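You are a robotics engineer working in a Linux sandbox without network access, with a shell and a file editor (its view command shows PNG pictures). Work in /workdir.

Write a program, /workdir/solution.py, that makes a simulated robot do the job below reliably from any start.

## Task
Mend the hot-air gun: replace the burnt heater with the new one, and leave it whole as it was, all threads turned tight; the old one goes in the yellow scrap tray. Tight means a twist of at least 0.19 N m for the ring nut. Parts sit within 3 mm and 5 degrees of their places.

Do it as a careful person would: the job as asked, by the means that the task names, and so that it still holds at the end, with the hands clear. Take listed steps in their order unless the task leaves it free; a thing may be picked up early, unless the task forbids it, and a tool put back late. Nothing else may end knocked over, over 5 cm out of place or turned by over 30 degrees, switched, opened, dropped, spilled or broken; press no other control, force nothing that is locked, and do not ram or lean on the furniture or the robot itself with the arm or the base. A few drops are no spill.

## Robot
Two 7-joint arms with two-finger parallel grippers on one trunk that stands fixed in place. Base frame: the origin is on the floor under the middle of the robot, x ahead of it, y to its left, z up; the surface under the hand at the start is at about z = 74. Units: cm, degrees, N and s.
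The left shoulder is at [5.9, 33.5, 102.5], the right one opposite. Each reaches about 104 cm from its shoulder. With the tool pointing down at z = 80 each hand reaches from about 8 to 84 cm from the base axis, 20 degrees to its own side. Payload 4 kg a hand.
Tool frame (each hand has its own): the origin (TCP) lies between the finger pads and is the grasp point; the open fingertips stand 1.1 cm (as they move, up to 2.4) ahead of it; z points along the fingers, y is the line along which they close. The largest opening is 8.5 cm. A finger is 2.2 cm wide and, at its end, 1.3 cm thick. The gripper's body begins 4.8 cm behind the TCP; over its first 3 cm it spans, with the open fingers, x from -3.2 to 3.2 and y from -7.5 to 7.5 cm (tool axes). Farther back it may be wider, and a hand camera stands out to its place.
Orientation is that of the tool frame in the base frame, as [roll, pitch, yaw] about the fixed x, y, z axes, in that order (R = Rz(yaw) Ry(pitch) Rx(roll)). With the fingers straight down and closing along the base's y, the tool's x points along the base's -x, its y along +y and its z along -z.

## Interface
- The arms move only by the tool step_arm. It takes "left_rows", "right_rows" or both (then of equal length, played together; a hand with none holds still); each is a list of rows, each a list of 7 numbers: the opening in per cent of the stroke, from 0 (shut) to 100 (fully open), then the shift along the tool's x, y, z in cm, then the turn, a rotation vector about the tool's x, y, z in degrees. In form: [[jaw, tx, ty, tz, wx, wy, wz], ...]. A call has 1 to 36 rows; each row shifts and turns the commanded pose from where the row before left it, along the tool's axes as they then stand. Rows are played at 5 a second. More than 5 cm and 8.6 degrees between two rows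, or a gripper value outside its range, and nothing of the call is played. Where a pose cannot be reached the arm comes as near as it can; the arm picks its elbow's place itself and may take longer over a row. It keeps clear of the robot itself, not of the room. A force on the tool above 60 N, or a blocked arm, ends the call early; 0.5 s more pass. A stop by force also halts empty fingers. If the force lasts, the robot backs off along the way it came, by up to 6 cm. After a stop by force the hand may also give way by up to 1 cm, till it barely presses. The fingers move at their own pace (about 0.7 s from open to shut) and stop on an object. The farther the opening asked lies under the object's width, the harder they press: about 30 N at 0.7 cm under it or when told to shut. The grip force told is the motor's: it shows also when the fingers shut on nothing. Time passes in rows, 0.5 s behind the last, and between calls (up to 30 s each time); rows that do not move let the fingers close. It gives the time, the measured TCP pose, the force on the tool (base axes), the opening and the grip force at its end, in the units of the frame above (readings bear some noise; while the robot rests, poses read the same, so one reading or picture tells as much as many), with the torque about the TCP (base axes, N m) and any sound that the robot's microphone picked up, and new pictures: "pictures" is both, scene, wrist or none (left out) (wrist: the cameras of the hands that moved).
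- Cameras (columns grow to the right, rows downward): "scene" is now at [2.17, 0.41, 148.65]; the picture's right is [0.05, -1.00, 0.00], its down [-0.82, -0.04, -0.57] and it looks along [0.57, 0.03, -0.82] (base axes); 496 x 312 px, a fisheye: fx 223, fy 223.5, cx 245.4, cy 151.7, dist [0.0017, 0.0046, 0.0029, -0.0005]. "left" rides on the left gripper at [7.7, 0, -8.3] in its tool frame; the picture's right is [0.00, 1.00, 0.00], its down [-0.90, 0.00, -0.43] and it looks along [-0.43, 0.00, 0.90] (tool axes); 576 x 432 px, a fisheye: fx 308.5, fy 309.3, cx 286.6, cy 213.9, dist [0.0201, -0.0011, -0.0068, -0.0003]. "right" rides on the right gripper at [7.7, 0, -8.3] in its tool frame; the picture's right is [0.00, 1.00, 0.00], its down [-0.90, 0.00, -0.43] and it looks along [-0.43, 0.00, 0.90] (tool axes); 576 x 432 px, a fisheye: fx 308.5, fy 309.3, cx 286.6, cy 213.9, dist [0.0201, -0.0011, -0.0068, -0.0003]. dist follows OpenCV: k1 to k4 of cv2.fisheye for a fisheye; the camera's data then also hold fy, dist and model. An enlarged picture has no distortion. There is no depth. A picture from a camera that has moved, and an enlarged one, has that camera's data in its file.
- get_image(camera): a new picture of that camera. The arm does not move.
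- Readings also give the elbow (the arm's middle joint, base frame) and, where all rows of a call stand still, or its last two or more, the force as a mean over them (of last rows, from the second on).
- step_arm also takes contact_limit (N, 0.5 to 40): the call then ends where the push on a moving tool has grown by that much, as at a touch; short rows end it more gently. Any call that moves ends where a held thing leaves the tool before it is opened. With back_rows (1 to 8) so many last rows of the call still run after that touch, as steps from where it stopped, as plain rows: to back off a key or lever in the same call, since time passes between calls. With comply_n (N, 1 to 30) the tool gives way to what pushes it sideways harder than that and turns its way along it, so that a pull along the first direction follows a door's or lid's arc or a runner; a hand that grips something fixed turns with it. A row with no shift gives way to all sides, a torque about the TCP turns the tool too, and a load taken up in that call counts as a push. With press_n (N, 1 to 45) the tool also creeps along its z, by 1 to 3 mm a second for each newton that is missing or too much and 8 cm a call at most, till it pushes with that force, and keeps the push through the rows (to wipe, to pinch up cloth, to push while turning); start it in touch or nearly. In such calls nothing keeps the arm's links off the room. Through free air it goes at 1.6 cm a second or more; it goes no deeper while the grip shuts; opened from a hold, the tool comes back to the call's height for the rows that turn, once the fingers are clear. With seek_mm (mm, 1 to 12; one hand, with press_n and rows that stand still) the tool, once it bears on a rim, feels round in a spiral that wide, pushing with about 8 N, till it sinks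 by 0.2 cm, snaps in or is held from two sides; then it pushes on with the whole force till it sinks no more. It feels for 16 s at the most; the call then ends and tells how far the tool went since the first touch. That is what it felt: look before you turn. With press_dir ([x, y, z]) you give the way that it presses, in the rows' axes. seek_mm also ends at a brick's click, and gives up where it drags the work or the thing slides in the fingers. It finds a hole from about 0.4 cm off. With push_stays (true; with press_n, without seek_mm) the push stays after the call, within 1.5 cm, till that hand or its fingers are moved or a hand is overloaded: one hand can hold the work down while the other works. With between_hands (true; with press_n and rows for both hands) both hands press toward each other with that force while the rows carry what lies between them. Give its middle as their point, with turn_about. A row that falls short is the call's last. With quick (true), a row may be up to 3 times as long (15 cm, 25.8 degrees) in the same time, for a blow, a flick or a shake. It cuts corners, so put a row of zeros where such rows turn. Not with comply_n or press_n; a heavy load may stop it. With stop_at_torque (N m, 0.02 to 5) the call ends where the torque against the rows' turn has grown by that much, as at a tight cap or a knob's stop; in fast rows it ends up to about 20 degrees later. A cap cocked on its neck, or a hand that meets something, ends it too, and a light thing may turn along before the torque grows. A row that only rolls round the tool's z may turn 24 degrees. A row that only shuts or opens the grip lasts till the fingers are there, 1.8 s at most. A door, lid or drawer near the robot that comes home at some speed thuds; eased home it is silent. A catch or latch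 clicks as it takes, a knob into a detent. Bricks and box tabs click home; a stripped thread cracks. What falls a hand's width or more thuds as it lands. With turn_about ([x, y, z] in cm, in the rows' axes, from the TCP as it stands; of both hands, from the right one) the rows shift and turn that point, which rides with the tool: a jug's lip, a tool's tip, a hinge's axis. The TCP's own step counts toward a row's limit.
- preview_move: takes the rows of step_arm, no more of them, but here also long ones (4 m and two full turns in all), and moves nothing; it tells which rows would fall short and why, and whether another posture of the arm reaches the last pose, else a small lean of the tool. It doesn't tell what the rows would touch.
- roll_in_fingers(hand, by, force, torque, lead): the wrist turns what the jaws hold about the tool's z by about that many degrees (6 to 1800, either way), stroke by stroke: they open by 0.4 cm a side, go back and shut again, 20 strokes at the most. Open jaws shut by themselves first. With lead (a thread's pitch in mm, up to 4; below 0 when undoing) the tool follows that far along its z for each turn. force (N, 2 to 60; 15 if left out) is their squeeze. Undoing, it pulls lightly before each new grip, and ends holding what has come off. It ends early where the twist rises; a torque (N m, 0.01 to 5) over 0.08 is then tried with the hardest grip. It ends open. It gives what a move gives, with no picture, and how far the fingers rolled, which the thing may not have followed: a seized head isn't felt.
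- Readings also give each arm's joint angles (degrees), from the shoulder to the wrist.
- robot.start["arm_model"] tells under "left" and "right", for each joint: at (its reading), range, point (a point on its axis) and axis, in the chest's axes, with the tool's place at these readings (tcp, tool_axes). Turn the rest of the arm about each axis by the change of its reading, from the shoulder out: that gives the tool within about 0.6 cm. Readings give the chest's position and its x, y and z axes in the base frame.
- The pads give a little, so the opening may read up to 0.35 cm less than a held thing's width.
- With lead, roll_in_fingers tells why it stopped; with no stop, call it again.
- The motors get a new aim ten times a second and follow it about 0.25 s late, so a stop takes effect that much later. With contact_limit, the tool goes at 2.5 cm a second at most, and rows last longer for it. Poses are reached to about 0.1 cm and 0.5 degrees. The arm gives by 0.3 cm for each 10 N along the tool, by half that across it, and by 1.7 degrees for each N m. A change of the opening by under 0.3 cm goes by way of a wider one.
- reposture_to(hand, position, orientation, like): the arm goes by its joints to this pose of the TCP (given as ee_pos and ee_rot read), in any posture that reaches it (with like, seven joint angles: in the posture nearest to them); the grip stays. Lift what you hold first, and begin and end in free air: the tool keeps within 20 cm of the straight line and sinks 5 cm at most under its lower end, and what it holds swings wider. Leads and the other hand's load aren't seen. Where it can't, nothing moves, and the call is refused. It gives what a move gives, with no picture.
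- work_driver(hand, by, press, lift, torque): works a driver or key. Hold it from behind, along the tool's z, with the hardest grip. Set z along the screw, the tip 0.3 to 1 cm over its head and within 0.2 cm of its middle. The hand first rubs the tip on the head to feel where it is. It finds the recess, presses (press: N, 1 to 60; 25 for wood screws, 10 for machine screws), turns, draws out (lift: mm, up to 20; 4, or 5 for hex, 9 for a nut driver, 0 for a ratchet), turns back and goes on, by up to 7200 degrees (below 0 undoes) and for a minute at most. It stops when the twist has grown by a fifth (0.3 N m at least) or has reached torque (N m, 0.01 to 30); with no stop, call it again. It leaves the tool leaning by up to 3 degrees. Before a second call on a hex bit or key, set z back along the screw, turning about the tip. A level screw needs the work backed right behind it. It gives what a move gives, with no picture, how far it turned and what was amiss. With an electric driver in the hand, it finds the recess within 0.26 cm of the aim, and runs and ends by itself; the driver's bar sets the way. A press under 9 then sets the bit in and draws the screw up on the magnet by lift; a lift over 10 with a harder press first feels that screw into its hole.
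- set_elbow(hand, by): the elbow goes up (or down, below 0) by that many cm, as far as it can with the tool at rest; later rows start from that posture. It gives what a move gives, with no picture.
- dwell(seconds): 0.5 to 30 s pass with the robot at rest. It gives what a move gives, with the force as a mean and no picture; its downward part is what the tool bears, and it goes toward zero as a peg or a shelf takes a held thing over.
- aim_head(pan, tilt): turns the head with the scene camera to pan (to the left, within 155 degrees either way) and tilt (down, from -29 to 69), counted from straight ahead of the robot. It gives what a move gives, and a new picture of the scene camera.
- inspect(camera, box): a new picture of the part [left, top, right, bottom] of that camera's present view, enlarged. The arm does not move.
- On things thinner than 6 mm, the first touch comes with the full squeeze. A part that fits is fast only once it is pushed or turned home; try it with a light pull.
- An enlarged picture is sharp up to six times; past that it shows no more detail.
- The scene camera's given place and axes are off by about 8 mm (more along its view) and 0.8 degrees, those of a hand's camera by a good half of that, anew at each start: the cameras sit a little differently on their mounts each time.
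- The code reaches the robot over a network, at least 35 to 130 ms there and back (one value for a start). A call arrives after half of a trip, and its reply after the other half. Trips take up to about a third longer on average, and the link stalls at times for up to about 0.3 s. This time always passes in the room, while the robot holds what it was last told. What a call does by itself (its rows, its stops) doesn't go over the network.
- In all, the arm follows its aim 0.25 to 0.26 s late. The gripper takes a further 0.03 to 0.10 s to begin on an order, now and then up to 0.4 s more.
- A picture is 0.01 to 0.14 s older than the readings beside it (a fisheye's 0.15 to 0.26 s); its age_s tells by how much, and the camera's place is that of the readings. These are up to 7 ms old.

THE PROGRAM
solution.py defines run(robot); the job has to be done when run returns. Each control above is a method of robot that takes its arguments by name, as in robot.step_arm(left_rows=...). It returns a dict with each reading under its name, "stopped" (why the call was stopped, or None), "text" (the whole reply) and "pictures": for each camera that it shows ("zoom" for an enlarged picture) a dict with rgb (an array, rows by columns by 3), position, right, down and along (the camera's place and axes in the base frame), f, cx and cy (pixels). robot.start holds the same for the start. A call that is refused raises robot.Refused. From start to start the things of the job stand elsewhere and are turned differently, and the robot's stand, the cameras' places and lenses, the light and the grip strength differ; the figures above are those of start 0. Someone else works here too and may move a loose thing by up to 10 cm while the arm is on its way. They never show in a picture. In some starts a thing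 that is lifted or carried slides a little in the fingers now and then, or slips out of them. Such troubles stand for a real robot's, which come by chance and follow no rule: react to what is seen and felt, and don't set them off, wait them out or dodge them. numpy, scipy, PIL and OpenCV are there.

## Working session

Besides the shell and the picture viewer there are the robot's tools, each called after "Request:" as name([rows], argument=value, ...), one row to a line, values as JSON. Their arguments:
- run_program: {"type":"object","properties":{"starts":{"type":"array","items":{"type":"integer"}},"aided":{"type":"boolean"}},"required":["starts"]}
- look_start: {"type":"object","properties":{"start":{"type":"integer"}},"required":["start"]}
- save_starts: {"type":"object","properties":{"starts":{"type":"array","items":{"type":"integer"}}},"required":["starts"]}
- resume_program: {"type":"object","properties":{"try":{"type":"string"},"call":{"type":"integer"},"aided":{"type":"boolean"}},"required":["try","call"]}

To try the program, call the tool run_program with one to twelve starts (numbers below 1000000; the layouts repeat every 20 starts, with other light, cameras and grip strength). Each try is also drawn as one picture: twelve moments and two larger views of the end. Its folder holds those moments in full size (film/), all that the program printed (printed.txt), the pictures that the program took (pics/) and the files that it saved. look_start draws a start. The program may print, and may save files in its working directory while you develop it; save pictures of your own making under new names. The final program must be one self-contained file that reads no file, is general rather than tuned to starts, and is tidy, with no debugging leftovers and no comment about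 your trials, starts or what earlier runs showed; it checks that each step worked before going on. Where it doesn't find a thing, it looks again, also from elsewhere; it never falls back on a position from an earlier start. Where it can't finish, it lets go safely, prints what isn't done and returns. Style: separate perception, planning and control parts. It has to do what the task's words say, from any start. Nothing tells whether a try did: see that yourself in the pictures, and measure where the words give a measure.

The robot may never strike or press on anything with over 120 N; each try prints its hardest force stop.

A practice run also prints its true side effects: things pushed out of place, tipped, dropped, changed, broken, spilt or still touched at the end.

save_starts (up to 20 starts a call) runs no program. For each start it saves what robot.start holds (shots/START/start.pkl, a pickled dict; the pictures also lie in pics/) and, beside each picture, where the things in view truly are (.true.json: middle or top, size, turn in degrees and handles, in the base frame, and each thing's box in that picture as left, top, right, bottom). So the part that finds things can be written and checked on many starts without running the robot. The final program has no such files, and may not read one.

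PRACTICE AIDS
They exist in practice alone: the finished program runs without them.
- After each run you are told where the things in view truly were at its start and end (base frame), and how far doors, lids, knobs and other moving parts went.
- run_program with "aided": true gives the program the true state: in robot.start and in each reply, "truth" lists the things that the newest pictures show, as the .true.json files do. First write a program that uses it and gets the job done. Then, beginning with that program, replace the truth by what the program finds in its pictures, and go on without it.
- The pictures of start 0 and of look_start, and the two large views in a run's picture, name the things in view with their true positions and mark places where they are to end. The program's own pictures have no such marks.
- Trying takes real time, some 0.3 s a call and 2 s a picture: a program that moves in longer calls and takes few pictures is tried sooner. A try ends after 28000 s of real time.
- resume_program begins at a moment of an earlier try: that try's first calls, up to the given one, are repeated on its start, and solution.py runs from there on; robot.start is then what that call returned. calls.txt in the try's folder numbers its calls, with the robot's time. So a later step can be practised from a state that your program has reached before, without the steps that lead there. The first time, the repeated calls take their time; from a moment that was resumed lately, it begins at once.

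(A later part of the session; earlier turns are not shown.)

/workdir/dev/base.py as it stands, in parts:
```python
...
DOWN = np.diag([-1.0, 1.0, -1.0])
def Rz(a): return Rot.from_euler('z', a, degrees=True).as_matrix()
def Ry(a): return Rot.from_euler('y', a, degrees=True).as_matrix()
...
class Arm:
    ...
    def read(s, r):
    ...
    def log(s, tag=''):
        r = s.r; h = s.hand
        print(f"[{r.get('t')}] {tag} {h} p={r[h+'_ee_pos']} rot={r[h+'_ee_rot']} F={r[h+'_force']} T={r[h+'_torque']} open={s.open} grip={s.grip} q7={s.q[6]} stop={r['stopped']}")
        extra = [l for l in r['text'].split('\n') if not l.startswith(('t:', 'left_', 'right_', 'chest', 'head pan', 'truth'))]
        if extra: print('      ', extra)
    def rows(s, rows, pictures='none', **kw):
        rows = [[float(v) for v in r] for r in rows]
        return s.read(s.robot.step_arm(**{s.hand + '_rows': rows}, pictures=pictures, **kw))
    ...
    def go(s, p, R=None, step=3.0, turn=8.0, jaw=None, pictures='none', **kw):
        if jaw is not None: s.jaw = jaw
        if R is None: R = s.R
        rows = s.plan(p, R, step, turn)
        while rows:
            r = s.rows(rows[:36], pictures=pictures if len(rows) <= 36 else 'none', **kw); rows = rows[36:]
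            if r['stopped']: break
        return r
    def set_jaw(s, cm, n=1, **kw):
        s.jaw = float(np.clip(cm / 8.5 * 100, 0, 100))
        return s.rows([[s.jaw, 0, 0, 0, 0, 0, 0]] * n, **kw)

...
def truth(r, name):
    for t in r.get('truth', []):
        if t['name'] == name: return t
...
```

View /workdir/m.png

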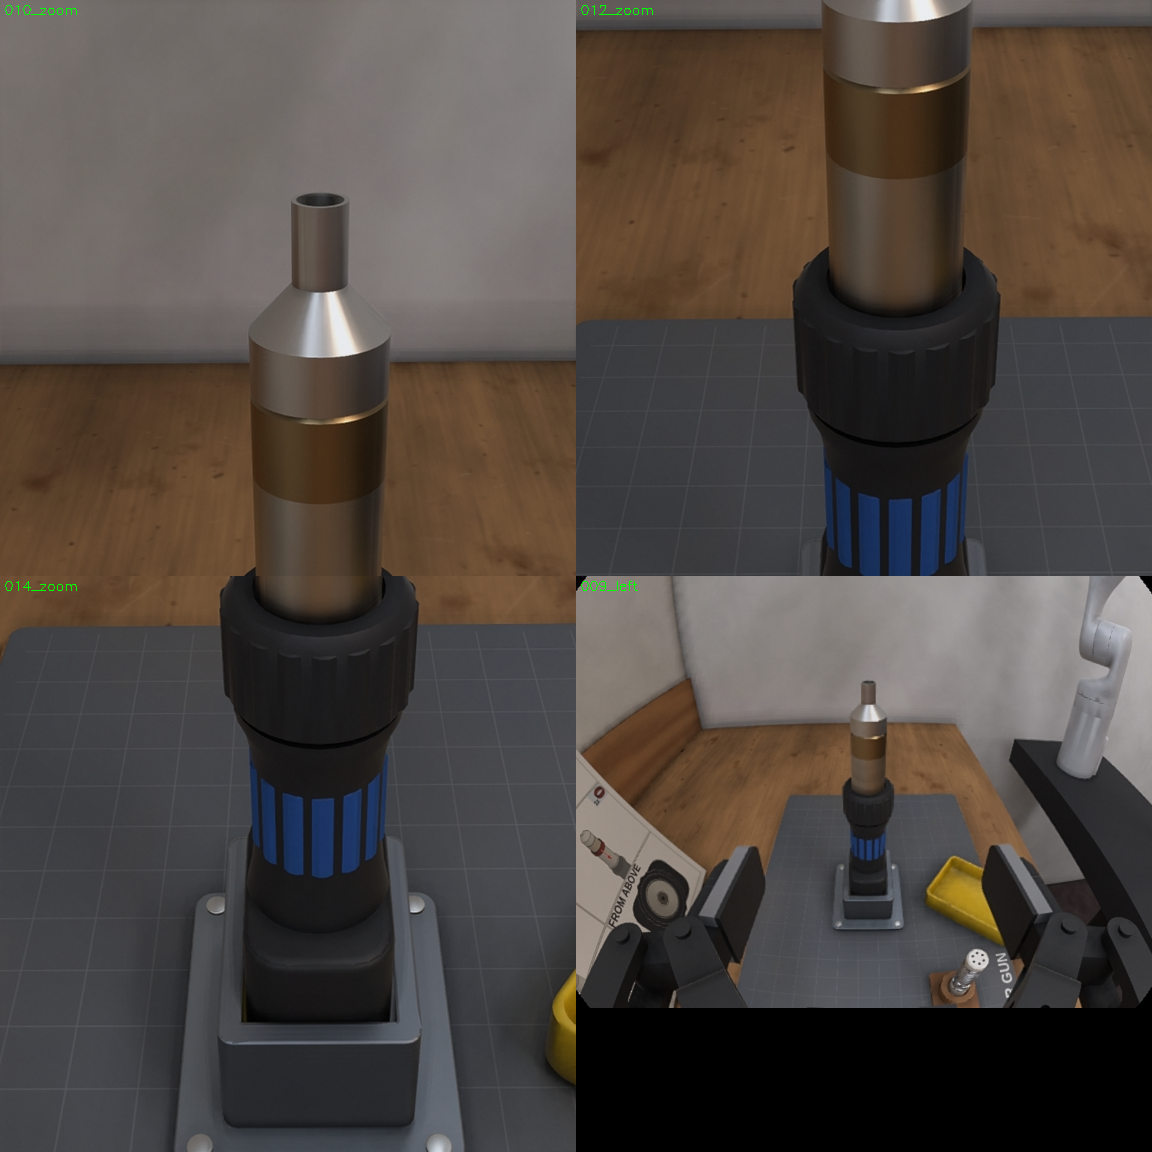

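```bash
cd /workdir; cat >> dev/base.py <<'EOF'
def side(az, tilt): return Rz(az) @ Ry(90 - tilt) @ DOWN
def eul(R): return [float(v) for v in Rot.from_matrix(R).as_euler('xyz', degrees=True)]
def swing(L, deg, dz=0.0, step=6.0, **kw):
    n = int(np.ceil(abs(deg) / step)); up = L.R.T @ np.array([0, 0, 1.0])
    return L.rows([[L.jaw, *(up * dz / n), *(up * deg / n)]] * n, **kw)
def mean_ft(L, s=0.6):
    L.read(L.robot.dwell(seconds=s)); return L.F, L.T
EOF
cat > dev/e3.py <<'EOF'
def run(robot):
    L = Arm(robot, 'left'); Rr = Arm(robot, 'right')
    G = np.array(truth(robot.start, 'ring nut')['centre'])
    L.go([G[0]-3, G[1]+20, 108], side(90, 70)); L.log(); print(L.q, L.r['left_elbow'])
    R = side(90, 22)
    L.go(G - 10 * R[:, 2], R); L.log(); print(L.q, L.r['left_elbow'])
    L.go(G, R, step=2, jaw=70); L.log()
    L.go(G, R, pictures='both'); L.log()
    up = L.R.T @ np.array([0, 0, 1.0])
    for d in (-60, 130):
        print(robot.preview_move(left_rows=[[70., 0, 0, 0, *[float(v) for v in up * d / 13]]] * 13)['text'])
    L.set_jaw(3.6, 4); L.log('grip')
    for k in range(10):
        swing(L, 10, 0.004, step=3); L.log('swing'); print(L.q, L.r['left_elbow'])
    r = robot.get_image(camera='scene'); print(r['truth'])
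    r = robot.get_image(camera='left'); print(r['truth'])
EOF
cat dev/base.py dev/e3.py > solution.py
```

```text
(no output)
```

Request:
run_program(starts=[0], aided=true)

```text
start 0: the program ran to its end; ended at 24 s after 19 calls; force stops 0; side effects: wj gun nut is still touched; picture: runs/006_start0/film.png
truly, at the start (base frame, cm): new heater middle [45.3, 9.5, 79.2], turned -90.0 degrees; steel barrel middle [53.3, -2.5, 92.4], turned -90.0 degrees; air nozzle middle [53.3, -2.5, 97.0], turned -90.0 degrees; ring nut middle [53.3, -2.5, 89.0], turned -90.0 degrees; scrap yellow top [40.4, -0.2, 75.3], turned -38.0 degrees; hot-air gun handle middle [53.3, -2.5, 82.0], turned -90.0 degrees; yellow scrap tray middle [40.4, -0.2, 76.1], turned -38.0 degrees
truly, at the end (base frame, cm): new heater middle [45.3, 9.5, 79.2], turned -90.0 degrees; steel barrel middle [53.4, -2.5, 92.5], turned -88.0 degrees; air nozzle middle [53.4, -2.5, 97.0], turned -88.0 degrees; ring nut middle [53.4, -2.5, 89.0], turned -7.0 degrees; scrap yellow top [40.4, -0.2, 75.3], turned -38.0 degrees; hot-air gun handle middle [53.3, -2.5, 82.0], turned -89.0 degrees; hot-air gun board middle [52.3, -2.5, 76.5], turned -90.0 degrees; yellow scrap tray middle [40.4, -0.2, 76.1], turned -38.0 degrees; hot-air gun leaflet middle [82.0, 16.3, 87.3], turned -83.0 degrees
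"left joints allow a turn about the tool's z of: [60.0, -270.0]"]
[104.0, 74.5, 72.5, 123.2, -174.7, 21.5, 97.3] [-2.94, -6.49, 113.18]
[{'name': 'new heater', 'centre': [45.3, 9.5, 79.2], 'size': [1.7, 1.7, 7.8], 'yaw': -90.0, 'tilt': 0, 'foot_top_z': [75.3, 83.1]}, {'name': 'steel barrel', 'centre': [53.4, -2.5, 92.5], 'size': [3.2, 3.2, 7.7], 'yaw': -88.0, 'tilt': 0, 'foot_top_z': [88.6, 96.3]}, {'name': 'air nozzle', 'centre': [53.4, -2.5, 97.0], 'size': [2.7, 2.7, 3.6], 'yaw': -88.0, 'tilt': 0, 'foot_top_z': [95.2, 98.8]}, {'name': 'ring nut', 'centre': [53.4, -2.5, 89.0], 'size': [4.3, 4.3, 2.7], 'yaw': -7.0, 'tilt': 0, 'foot_top_z': [87.7, 90.4]}, {'name': 'scrap yellow', 'top': [40.4, -0.2, 75.3], 'size': [11.4, 6.4], 'yaw': -38.0}, {'name': 'hot-air gun handle', 'centre': [53.3, -2.5, 82.0], 'size': [5.6, 3.9, 13.2], 'yaw': -89.0, 'tilt': 0, 'foot_top_z': [75.4, 88.6]}, {'name': 'hot-air gun board', 'centre': [52.3, -2.5, 76.5], 'size': [40.0, 28.0, 5.1], 'yaw': -90.0, 'tilt': 0, 'foot_top_z': [74.0, 79.1]}, {'name': 'yellow scrap tray', 'centre': [40.4, -0.2, 76.1], 'size': [12.0, 7.0, 2.4], 'yaw': -38.0, 'tilt': 0, 'foot_top_z': [74.9, 77.3]}, {'name': 'hot-air gun leaflet', 'centre': [82.0, 16.3, 87.3], 'size': [42.0, 19.3, 26.5], 'yaw': -83.0, 'tilt': 0, 'foot_top_z': [74.0, 100.5]}]
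[{'name': 'new heater', 'centre': [45.3, 9.5, 79.2], 'size': [1.7, 1.7, 7.8], 'yaw': -90.0, 'tilt': 0, 'foot_top_z': [75.3, 83.1]}, {'name': 'steel barrel', 'centre': [53.4, -2.5, 92.5], 'size': [3.2, 3.2, 7.7], 'yaw': -88.0, 'tilt': 0, 'foot_top_z': [88.6, 96.3]}, {'name': 'air nozzle', 'centre': [53.4, -2.5, 97.0], 'size': [2.7, 2.7, 3.6], 'yaw': -88.0, 'tilt': 0, 'foot_top_z': [95.2, 98.8]}, {'name': 'ring nut', 'centre': [53.4, -2.5, 89.0], 'size': [4.3, 4.3, 2.7], 'yaw': -7.0, 'tilt': 0, 'foot_top_z': [87.7, 90.4]}, {'name': 'scrap yellow', 'top': [40.4, -0.2, 75.3], 'size': [11.4, 6.4], 'yaw': -38.0}, {'name': 'hot-air gun handle', 'centre': [53.3, -2.5, 82.0], 'size': [5.6, 3.9, 13.2], 'yaw': -89.0, 'tilt': 0, 'foot_top_z': [75.4, 88.6]}, {'name': 'hot-air gun board', 'centre': [52.3, -2.5, 76.5], 'size': [40.0, 28.0, 5.1], 'yaw': -90.0, 'tilt': 0, 'foot_top_z': [74.0, 79.1]}, {'name': 'yellow scrap tray', 'centre': [40.4, -0.2, 76.1], 'size': [12.0, 7.0, 2.4], 'yaw': -38.0, 'tilt': 0, 'foot_top_z': [74.9, 77.3]}, {'name': 'hot-air gun leaflet', 'centre': [82.0, 16.3, 87.3], 'size': [42.0, 19.3, 26.5], 'yaw': -83.0, 'tilt': 0, 'foot_top_z': [74.0, 100.5]}]
```

```bash
cd /workdir; cut -c1-260 runs/006_start0/printed.txt
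```

```text
[3.0]  left p=[50.46, 17.45, 108.13] rot=[179.7, -20.1, -90.0] F=[0.5, 0.1, -0.2] T=[-0.01, 0.01, 0.03] open=8.52 grip=0.0 q7=82.0 stop=None
       ["left joints allow a turn about the tool's z of: [160.0, -270.0]"]
[-6.1, 20.4, -18.0, 79.6, -14.0, 77.8, 82.0] [20.17, 35.07, 141.95]
[5.0]  left p=[53.3, 6.8, 92.57] rot=[-179.1, -67.8, -90.6] F=[-0.3, 0.5, 0.4] T=[-0.01, 0.01, -0.01] open=8.52 grip=0.0 q7=135.4 stop=None
       ["left joints allow a turn about the tool's z of: [140.0, -320.0]"]
[-26.4, 54.5, -37.7, 100.7, -54.8, 48.9, 135.4] [36.07, 48.9, 127.36]
[6.6]  left p=[53.22, -2.46, 89.18] rot=[-179.6, -68.0, -90.5] F=[-0.7, -0.1, 0.1] T=[-0.02, -0.05, 0.04] open=5.91 grip=0.0 q7=139.8 stop=None
       ["left joints allow a turn about the tool's z of: [140.0, -320.0]"]
[7.4]  left p=[53.35, -2.47, 88.94] rot=[179.0, -68.1, -89.3] F=[-0.8, 0.2, -0.1] T=[0.01, -0.01, 0.0] open=5.91 grip=0.0 q7=139.3 stop=None
       ["left joints allow a turn about the tool's z of: [140.0, -320.0]"]
left hand would fall short: row 13 (row 13: joint 6 at its end (1 is at the shoulder); short by 0.0 cm and 4.0 degrees; no clear posture reaches the last pose from here; it does with the tool turned by [-10.0, -6.0, 28.0] degrees about the base axes)
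every row is in reach
[9.4] grip left p=[53.34, -2.45, 88.97] rot=[179.2, -68.1, -89.4] F=[-0.3, -0.4, 0.3] T=[-0.01, -0.01, -0.01] open=4.23 grip=22.8 q7=139.4 stop=None
       ["left joints allow a turn about the tool's z of: [140.0, -320.0]"]
[10.8] swing left p=[53.31, -2.48, 88.97] rot=[179.6, -68.0, -80.0] F=[-1.1, -1.5, 0.6] T=[-0.09, 0.05, -0.26] open=4.23 grip=22.8 q7=158.6 stop=None
       ["left joints allow a turn about the tool's z of: [160.0, -330.0]"]
[-22.3, 64.1, -51.0, 108.6, -81.4, 22.4, 158.6] [40.61, 48.14, 121.3]
[12.4] swing left p=[53.28, -2.49, 88.93] rot=[178.8, -68.5, -69.3] F=[-1.7, 0.3, 1.5] T=[-0.27, -0.01, -0.19] open=4.28 grip=23.3 q7=174.4 stop=None
       ["left joints allow a turn about the tool's z of: [0.0, -360.0]"]
[-2.3, 50.3, -20.7, 118.0, -116.1, 48.2, 174.4] [38.13, 34.87, 129.61]
[13.8] swing left p=[53.26, -2.49, 88.93] rot=[179.2, -68.5, -59.1] F=[-1.2, 0.4, 3.7] T=[-0.24, 0.1, -0.05] open=4.28 grip=23.0 q7=175.3 stop=None
       ["left joints allow a turn about the tool's z of: [70.0, -360.0]"]
[16.1, 46.5, -2.1, 126.1, -135.6, 62.0, 175.3] [35.54, 25.2, 131.59]
[15.2] swing left p=[53.3, -2.49, 88.94] rot=[178.9, -68.3, -48.9] F=[-2.9, 0.3, 2.2] T=[-0.22, 0.08, -0.02] open=4.28 grip=23.1 q7=174.9 stop=None
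       ["left joints allow a turn about the tool's z of: [110.0, -360.0]"]
[28.2, 45.8, 4.6, 131.3, -153.2, 66.9, 174.9] [32.8, 19.23, 131.76]
[16.6] swing left p=[53.32, -2.48, 88.95] rot=[178.6, -68.3, -38.8] F=[-1.6, 0.2, 3.3] T=[-0.04, 0.08, -0.07] open=4.28 grip=23.3 q7=170.8 stop=None
       ["left joints allow a turn about the tool's z of: [120.0, -360.0]"]
[41.8, 46.0, 11.2, 133.9, -170.7, 68.7, 170.8] [29.2, 13.22, 131.63]
[18.1] swing left p=[53.33, -2.49, 88.96] rot=[178.9, -68.1, -29.0] F=[-2.7, -0.1, 2.8] T=[-0.14, 0.16, -0.05] open=4.28 grip=23.8 q7=130.9 stop=None
       ["left joints allow a turn about the tool's z of: [120.0, -310.0]"]
[80.5, 59.5, 54.3, 134.3, -174.4, 63.2, 130.9] [12.66, -2.75, 123.53]
[19.6] swing left p=[53.25, -2.47, 88.96] rot=[179.1, -68.6, -19.2] F=[-2.9, 0.4, 4.0] T=[-0.09, 0.2, -0.05] open=4.28 grip=23.3 q7=109.9 stop=None
       ["left joints allow a turn about the tool's z of: [130.0, -280.0]"]
[95.6, 70.4, 68.2, 131.3, -175.5, 47.0, 109.9] [2.85, -6.55, 116.11]
[20.9] swing left p=[53.28, -2.49, 88.97] rot=[179.2, -68.4, -9.4] F=[-0.8, -1.9, 1.8] T=[-0.22, -0.01, -0.02] open=4.28 grip=23.0 q7=101.7 stop=None
       ["left joints allow a turn about the tool's z of: [80.0, -270.0]"]
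[102.4, 73.3, 71.4, 125.3, -176.6, 27.3, 101.7] [-1.99, -6.66, 114.23]
[22.3] swing left p=[53.28, -2.48, 88.97] rot=[179.1, -68.4, -6.2] F=[-1.0, -0.2, 4.2] T=[-0.07, -0.02, -0.02] open=4.28 grip=22.9 q7=97.3 stop=None
       ["left joints allow a turn about the tool's z of: [60.0, -270.0]"]
[104.0, 74.5, 72.5, 123.2, -174.7, 21.5, 97.3] [-2.94, -6.49, 113.18]
[23.7] swing left p=[53.28, -2.48, 88.97] rot=[179.1, -68.4, -6.2] F=[-0.8, -0.2, 4.9] T=[-0.08, 0.01, -0.02] open=4.28 grip=23.2 q7=97.3 stop=None
       ["left joints allow a turn about the tool's z of: [60.0, -270.0]"]
[104.0, 74.5, 72.5, 123.2, -174.7, 21.5, 97.3] [-2.94, -6.49, 113.18]
[{'name': 'new heater', 'centre': [45.3, 9.5, 79.2], 'size': [1.7, 1.7, 7.8], 'yaw': -90.0, 'tilt': 0, 'foot_top_z': [75.3, 83.1]}, {'name': 'steel barrel', 'centre': [53.4, -2.5, 92.5], 'size': [3.2, 3.2, 7.7], 'yaw': -88.0, 'tilt': 0, 'foot_top_z': [88.6, 96
[{'name': 'new heater', 'centre': [45.3, 9.5, 79.2], 'size': [1.7, 1.7, 7.8], 'yaw': -90.0, 'tilt': 0, 'foot_top_z': [75.3, 83.1]}, {'name': 'steel barrel', 'centre': [53.4, -2.5, 92.5], 'size': [3.2, 3.2, 7.7], 'yaw': -88.0, 'tilt': 0, 'foot_top_z': [88.6, 96
```

View /workdir/runs/006_start0/film.png

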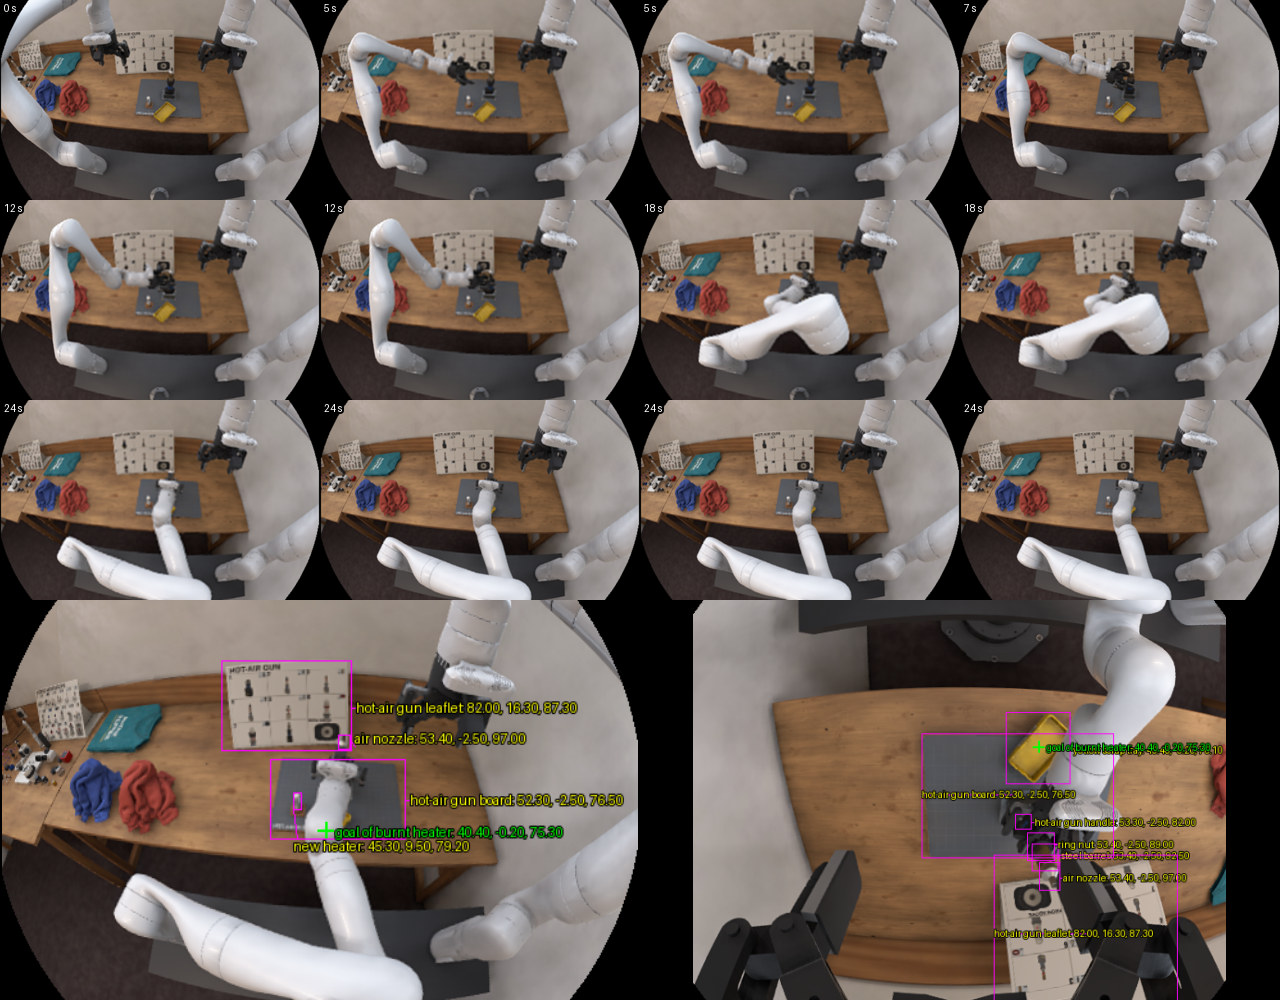

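```bash
cd /workdir; cat > dev/kin.py <<'EOF'
import numpy as np, pickle, sys
sys.path.insert(0,'/workdir/dev')
from base import *
from scipy.optimize import least_squares
st=pickle.load(open('/workdir/shots/0/start.pkl','rb'))
def fk(m,q,chest=np.array([0,0,102.48])):
    R=np.eye(3); t=np.zeros(3); pts=[]
    for a,p,q0,qi in zip(m['axis'],m['point'],m['at'],q):
        p=np.array(p); pts.append(R@p+t+chest)
        Ri=Rot.from_rotvec(np.array(a)*np.radians(qi-q0)).as_matrix()
        t=R@(p-Ri@p)+t; R=R@Ri
    return R@np.array(m['tcp'])+t+chest, R@np.array(m['tool_axes']).T, pts
def ik(m,p,R,q0,w=0.002):
    lo,hi=np.array(m['range']).T
    def res(q):
        P,Q,_=fk(m,q)
        return np.r_[P-p, 20*Rot.from_matrix(Q@R.T).as_rotvec(), w*(q-q0), w*3*q[2]]
    s=least_squares(res,np.clip(q0,lo+1,hi-1),bounds=(lo,hi))
    return s.x, np.linalg.norm(s.fun[:6])
if __name__=='__main__':
    np.set_printoptions(precision=0,suppress=True)
    m=st['arm_model']['left']
    print(fk(m,[-26.4, 54.5, -37.7, 100.7, -54.8, 48.9, 135.4]))
    for G in ([48.3,2.5,89],[53.3,-2.5,89],[63.3,-7.5,89],[40.3,14.5,81]):
      for tilt in (22,):
        print(G,tilt)
        q=np.array([35,45,0,120,0,-60,0.])
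        for az in range(60,211,15):
            q,e=ik(m,np.array(G),side(az,tilt),np.array([35,45,0,120,(140-az),-60,0.]))
            print(az,q,round(e,2),fk(m,q)[2][3],fk(m,q)[2][5])
EOF
python3 dev/kin.py
```

```text
(array([53.,  7., 93.]), array([[-0., -1.,  0.],
       [-0., -0., -1.],
       [ 1., -0., -0.]]), [array([ 6., 33., 90.]), array([  6.,  33., 102.]), array([ 21.,  42., 115.]), array([ 36.,  49., 127.]), array([ 47.,  40., 112.]), array([ 53.,  35., 104.]), array([53., 20., 98.])])
[48.3, 2.5, 89] 22
60 [  7.  59.   3.  79. 120. -90. -36.] 0.0 [ 42.  29. 124.] [ 63.  27. 101.]
75 [  5.  53.   4.  96. 110. -79. -30.] 0.0 [ 40.  30. 128.] [ 56.  30. 101.]
90 [  4.  49.   3. 111.  95. -71. -21.] 0.0 [ 38.  31. 130.] [ 48.  31. 101.]
105 [  6.  46.   2. 125.  74. -67.  -9.] 0.0 [ 36.  31. 132.] [ 41.  30. 101.]
120 [ 12.  45.   1. 137.  48. -70.   2.] 0.0 [ 35.  27. 132.] [ 34.  27. 101.]
135 [ 25.  47.   0. 145.  19. -79.   4.] 0.0 [ 34.  21. 131.] [ 28.  23. 101.]
150 [ 24.  51. -26. 145. -17. -85.  16.] 0.1 [ 36.  20. 129.] [ 24.  17. 101.]
165 [ 57.  46.  -1. 139. -41. -72.  -3.] 0.0 [ 23.   8. 132.] [ 21.  10. 101.]
180 [ 65.  46.  -2. 128. -68. -67.   6.] 0.0 [ 19.   6. 132.] [ 20.   3. 101.]
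195 [ 67.  48.  -3. 115. -90. -69.  19.] 0.0 [ 19.   4. 131.] [ 21.  -5. 101.]
210 [  67.   52.   -3.  100. -107.  -77.   28.] 0.0 [ 20.   3. 128.] [ 23. -12. 101.]
[53.3, -2.5, 89] 22
60 [ 11.  65.   3.  64. 117. -93. -46.] 0.0 [ 43.  26. 120.] [ 68.  22. 101.]
75 [ 10.  58.   4.  84. 107. -79. -39.] 0.0 [ 41.  27. 125.] [ 61.  25. 101.]
90 [ 10.  52.   3. 100.  93. -69. -30.] 0.0 [ 39.  28. 128.] [ 53.  26. 101.]
105 [ 12.  48.   2. 115.  72. -62. -18.] 0.0 [ 37.  27. 131.] [ 46.  25. 101.]
120 [ 18.  46.   0. 126.  45. -62.  -6.] 0.0 [ 35.  24. 132.] [ 39.  22. 101.]
135 [ 29.  45.  -0. 133.  16. -66.  -1.] 0.0 [ 32.  19. 132.] [ 33.  18. 101.]
150 [ 43.  45.  -0. 133. -13. -67.   1.] 0.0 [ 28.  13. 132.] [ 28.  12. 101.]
165 [ 54.  46.  -1. 127. -42. -63.   6.] 0.0 [ 24.   9. 132.] [ 26.   5. 101.]
180 [ 61.  48.  -2. 116. -69. -62.  17.] 0.0 [ 22.   6. 131.] [ 25.  -2. 101.]
195 [ 64.  52.  -3. 102. -91. -68.  29.] 0.0 [ 21.   4. 129.] [ 26. -10. 101.]
210 [  64.   57.   -3.   85. -106.  -78.   38.] 0.0 [ 22.   2. 125.] [ 28. -17. 101.]
[63.3, -7.5, 89] 22
60 [  12.   88.    4.    9.  111. -104.  -77.] 0.03 [ 47.  24. 104.] [ 78.  17. 101.]
75 [ 13.  69.   4.  53. 107. -84. -58.] 0.0 [ 45.  25. 117.] [ 71.  20. 101.]
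90 [ 14.  60.   4.  75.  95. -69. -48.] 0.0 [ 42.  25. 123.] [ 63.  21. 101.]
105 [ 16.  54.   2.  92.  77. -57. -36.] 0.0 [ 39.  24. 127.] [ 56.  20. 101.]
120 [ 20.  51.   0. 105.  51. -51. -21.] 0.0 [ 37.  22. 129.] [ 49.  17. 101.]
135 [ 28.  49.  -0. 112.  20. -49.  -7.] 0.0 [ 34.  18. 130.] [ 43.  13. 101.]
150 [ 39.  49.  -0. 113. -11. -49.   4.] 0.0 [ 31.  14. 130.] [ 38.   7. 101.]
165 [ 48.  50.  -0. 107. -41. -50.  16.] 0.0 [ 28.   9. 130.] [ 36.  -0. 101.]
180 [ 54.  53.  -1.  96. -70. -54.  31.] 0.0 [ 26.   6. 128.] [ 35.  -7. 101.]
195 [ 57.  59.  -3.  81. -91. -65.  44.] 0.0 [ 26.   3. 124.] [ 36. -15. 101.]
210 [  58.   66.   -3.   60. -105.  -78.   55.] 0.0 [ 27.   1. 119.] [ 38. -22. 101.]
[40.3, 14.5, 81] 22
60 [ -5.  63.   5.  96. 130. -85. -15.] 0.0 [ 43.  37. 122.] [55. 39. 93.]
75 [ -9.  60.   5. 108. 119. -77.  -9.] 0.0 [ 42.  39. 123.] [48. 42. 93.]
90 [-14.  59.   4. 122. 105. -71.   2.] 0.0 [ 41.  42. 124.] [40. 43. 93.]
105 [-17.  61.   3. 135.  88. -71.  16.] 0.0 [ 41.  44. 123.] [33. 42. 93.]
120 [-49.  79. -38. 145.  49. -41.  59.] 0.34 [ 33.  65. 111.] [26. 40. 92.]
135 [-74. 126. -71. 145. -29. -41. 152.] 3.89 [14. 66. 78.] [25. 39. 89.]
150 [-57. 126. -34. 145.  53. -71.  97.] 6.72 [24. 62. 78.] [17. 32. 81.]
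165 [  54.   84.  -22.  145.  -64. -117.  -26.] 4.93 [ 31.  -0. 107.] [11. 15. 88.]
180 [  46.   79.  -35.  145.  -71. -117.  -20.] 1.23 [ 35.   4. 111.] [12. 12. 92.]
195 [ 74.  62.  -2. 137. -83. -71. -21.] 0.0 [ 17.  -3. 122.] [13.  7. 93.]
210 [  72.   59.   -3.  124. -102.  -69.   -4.] 0.0 [ 18.  -1. 124.] [15.  0. 93.]
```

```bash
cd /workdir; python3 - <<'EOF'
s=open('dev/base.py').read()
s=s.replace("'chest', 'head pan', 'truth'))]","'chest', 'head pan', 'truth', 'left joints allow', 'right joints allow'))]")
s=s.replace("q7={s.q[6]}","q={[int(v) for v in s.q]}")
s+='''
def tr(r, *names):
    for t in r.get('truth', []):
        if 'centre' in t and (not names or any(n in t['name'] for n in names)) and 'leaflet' not in t['name'] and 'board' not in t['name']:
            print('      T', t['name'], t['centre'], t['size'], 'yaw', t['yaw'], 'tilt', t['tilt'], t['foot_top_z'])
def repost(L, p, R, like):
    return L.read(L.robot.reposture_to(hand=L.hand, position=[float(v) for v in p], orientation=eul(R), like=[float(v) for v in like]))
'''
open('dev/base.py','w').write(s)
EOF
cat > dev/e4.py <<'EOF'
def run(robot):
    L = Arm(robot, 'left'); Rr = Arm(robot, 'right')
    G = np.array(truth(robot.start, 'ring nut')['centre'])
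    R = side(80, 24)
    repost(L, G - 14 * R[:, 2] + [0, 0, 8], R, [10, 58, 4, 84, 107, -79, -39]); L.log('re')
    L.go(G - 8 * R[:, 2], R, jaw=70); L.log()
    L.go(G, R, step=2); L.log()
    for k in range(12):
        L.go(G, R); L.log('at')
        L.set_jaw(3.6, 2); L.log('grip')
        swing(L, 120, 0.05); L.log('swing')
        L.rows([[L.jaw, *(L.R.T @ [0, 0, 0.15]), 0, 0, 0]] + [[L.jaw, 0, 0, 0, 0, 0, 0]] * 2); L.log('pull')
        L.rows([[L.jaw, *(L.R.T @ [0, 0, -0.15]), 0, 0, 0]]); 
        L.set_jaw(5.6, 2, pictures='wrist'); L.log('open'); tr(L.r, 'nut', 'barrel', 'handle', 'ring')
        swing(L, -120, 0, step=8); L.log('back')
EOF
cat dev/base.py dev/e4.py > solution.py
```

```text
(no output)
```

Request:
run_program(starts=[0], aided=true)

```text
start 0: the program ran to its end; ended at 198 s after 87 calls; force stops 0; side effects: none; picture: runs/007_start0/film.png
truly, at the start (base frame, cm): new heater middle [45.3, 9.5, 79.2], turned -90.0 degrees; steel barrel middle [53.3, -2.5, 92.4], turned -90.0 degrees; air nozzle middle [53.3, -2.5, 97.0], turned -90.0 degrees; ring nut middle [53.3, -2.5, 89.0], turned -90.0 degrees; scrap yellow top [40.4, -0.2, 75.3], turned -38.0 degrees; hot-air gun handle middle [53.3, -2.5, 82.0], turned -90.0 degrees; yellow scrap tray middle [40.4, -0.2, 76.1], turned -38.0 degrees
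truly, at the end (base frame, cm): new heater middle [45.3, 9.5, 79.2], turned -90.0 degrees; steel barrel middle [53.3, -2.5, 92.4], turned -89.0 degrees; heat shield ring middle [53.3, -2.5, 89.3], turned -84.0 degrees; air nozzle middle [53.3, -2.5, 97.0], turned -89.0 degrees; ring nut middle [53.3, -2.5, 89.6], turned -84.0 degrees; scrap yellow top [40.4, -0.2, 75.3], turned -38.0 degrees; hot-air gun handle middle [53.3, -2.5, 82.0], turned -89.0 degrees; hot-air gun board middle [52.3, -2.5, 76.5], turned -90.0 degrees; yellow scrap tray middle [40.4, -0.2, 76.1], turned -38.0 degrees; hot-air gun leaflet middle [82.0, 16.3, 87.3], turned -83.0 degrees
0.0, 0.02, -0.03] open=4.08 grip=17.0 q=[18, 55, 17, 89, 96, -83, -35] stop=None
[175.3] swing left p=[53.25, -2.5, 89.03] rot=[-179.2, -66.5, 19.1] F=[1.7, 0.1, 0.4] T=[-0.01, -0.02, 0.05] open=4.08 grip=17.6 q=[76, 53, 17, 96, -107, -56, 37] stop=None
[176.5] pull left p=[53.27, -2.51, 89.22] rot=[-179.2, -66.5, 19.0] F=[-0.3, -0.1, -0.5] T=[0.01, 0.01, 0.01] open=4.08 grip=17.1 q=[76, 52, 17, 96, -107, -56, 37] stop=None
[178.5] open left p=[53.3, -2.44, 89.02] rot=[-179.2, -66.5, 19.0] F=[0.4, 0.3, 0.2] T=[0.02, -0.01, 0.0] open=5.64 grip=0.0 q=[76, 53, 17, 97, -107, -56, 37] stop=None
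      T steel barrel [53.3, -2.5, 92.4] [3.2, 3.2, 7.7] yaw -89.0 tilt 0 [88.6, 96.3]
      T heat shield ring [53.3, -2.5, 89.3] [3.3, 3.3, 1.0] yaw -85.0 tilt 0 [88.8, 89.8]
      T ring nut [53.3, -2.5, 89.6] [4.3, 4.3, 2.7] yaw 156.0 tilt 0 [88.2, 90.9]
      T hot-air gun handle [53.3, -2.5, 82.0] [5.6, 3.9, 13.2] yaw -89.0 tilt 0 [75.4, 88.6]
[183.1] back left p=[53.32, -2.44, 89.07] rot=[-179.4, -66.2, -100.9] F=[0.3, -0.6, 0.8] T=[-0.01, -0.02, 0.0] open=5.64 grip=0.1 q=[19, 55, 19, 89, 96, -84, -35] stop=None
[183.9] at left p=[53.22, -2.48, 89.09] rot=[-179.2, -66.2, -100.4] F=[0.6, 0.4, -0.4] T=[0.03, 0.02, 0.01] open=5.64 grip=0.1 q=[19, 55, 19, 90, 95, -83, -35] stop=None
[185.6] grip left p=[53.25, -2.48, 89.09] rot=[180.0, -66.3, -99.7] F=[0.6, 0.1, 0.4] T=[-0.01, 0.01, 0.0] open=4.11 grip=17.5 q=[19, 55, 18, 90, 95, -84, -35] stop=None
[190.4] swing left p=[53.24, -2.51, 89.08] rot=[179.6, -66.3, 20.6] F=[0.3, -0.1, 3.6] T=[0.05, -0.01, 0.01] open=4.11 grip=17.6 q=[76, 53, 18, 96, -109, -55, 37] stop=None
[191.6] pull left p=[53.33, -2.5, 89.15] rot=[179.7, -66.3, 20.4] F=[-0.6, -0.6, -0.4] T=[0.03, 0.02, 0.03] open=4.11 grip=17.6 q=[76, 53, 18, 96, -108, -55, 37] stop=None
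[193.6] open left p=[53.35, -2.57, 89.09] rot=[179.8, -66.3, 20.4] F=[-0.3, -0.6, 0.0] T=[0.0, 0.02, -0.04] open=5.65 grip=0.0 q=[76, 53, 18, 96, -108, -55, 37] stop=None
      T steel barrel [53.3, -2.5, 92.4] [3.2, 3.2, 7.7] yaw -89.0 tilt 0 [88.6, 96.3]
      T heat shield ring [53.3, -2.5, 89.3] [3.3, 3.3, 1.0] yaw -84.0 tilt 0 [88.8, 89.8]
      T ring nut [53.3, -2.5, 89.6] [4.3, 4.3, 2.7] yaw -84.0 tilt 0 [88.2, 90.9]
      T hot-air gun handle [53.3, -2.5, 82.0] [5.6, 3.9, 13.2] yaw -89.0 tilt 0 [75.4, 88.6]
[198.1] back left p=[53.27, -2.56, 89.01] rot=[179.9, -66.1, -100.0] F=[-0.4, 0.7, -1.9] T=[0.0, -0.01, 0.01] open=5.65 grip=0.0 q=[20, 55, 19, 89, 95, -84, -36] stop=None
```

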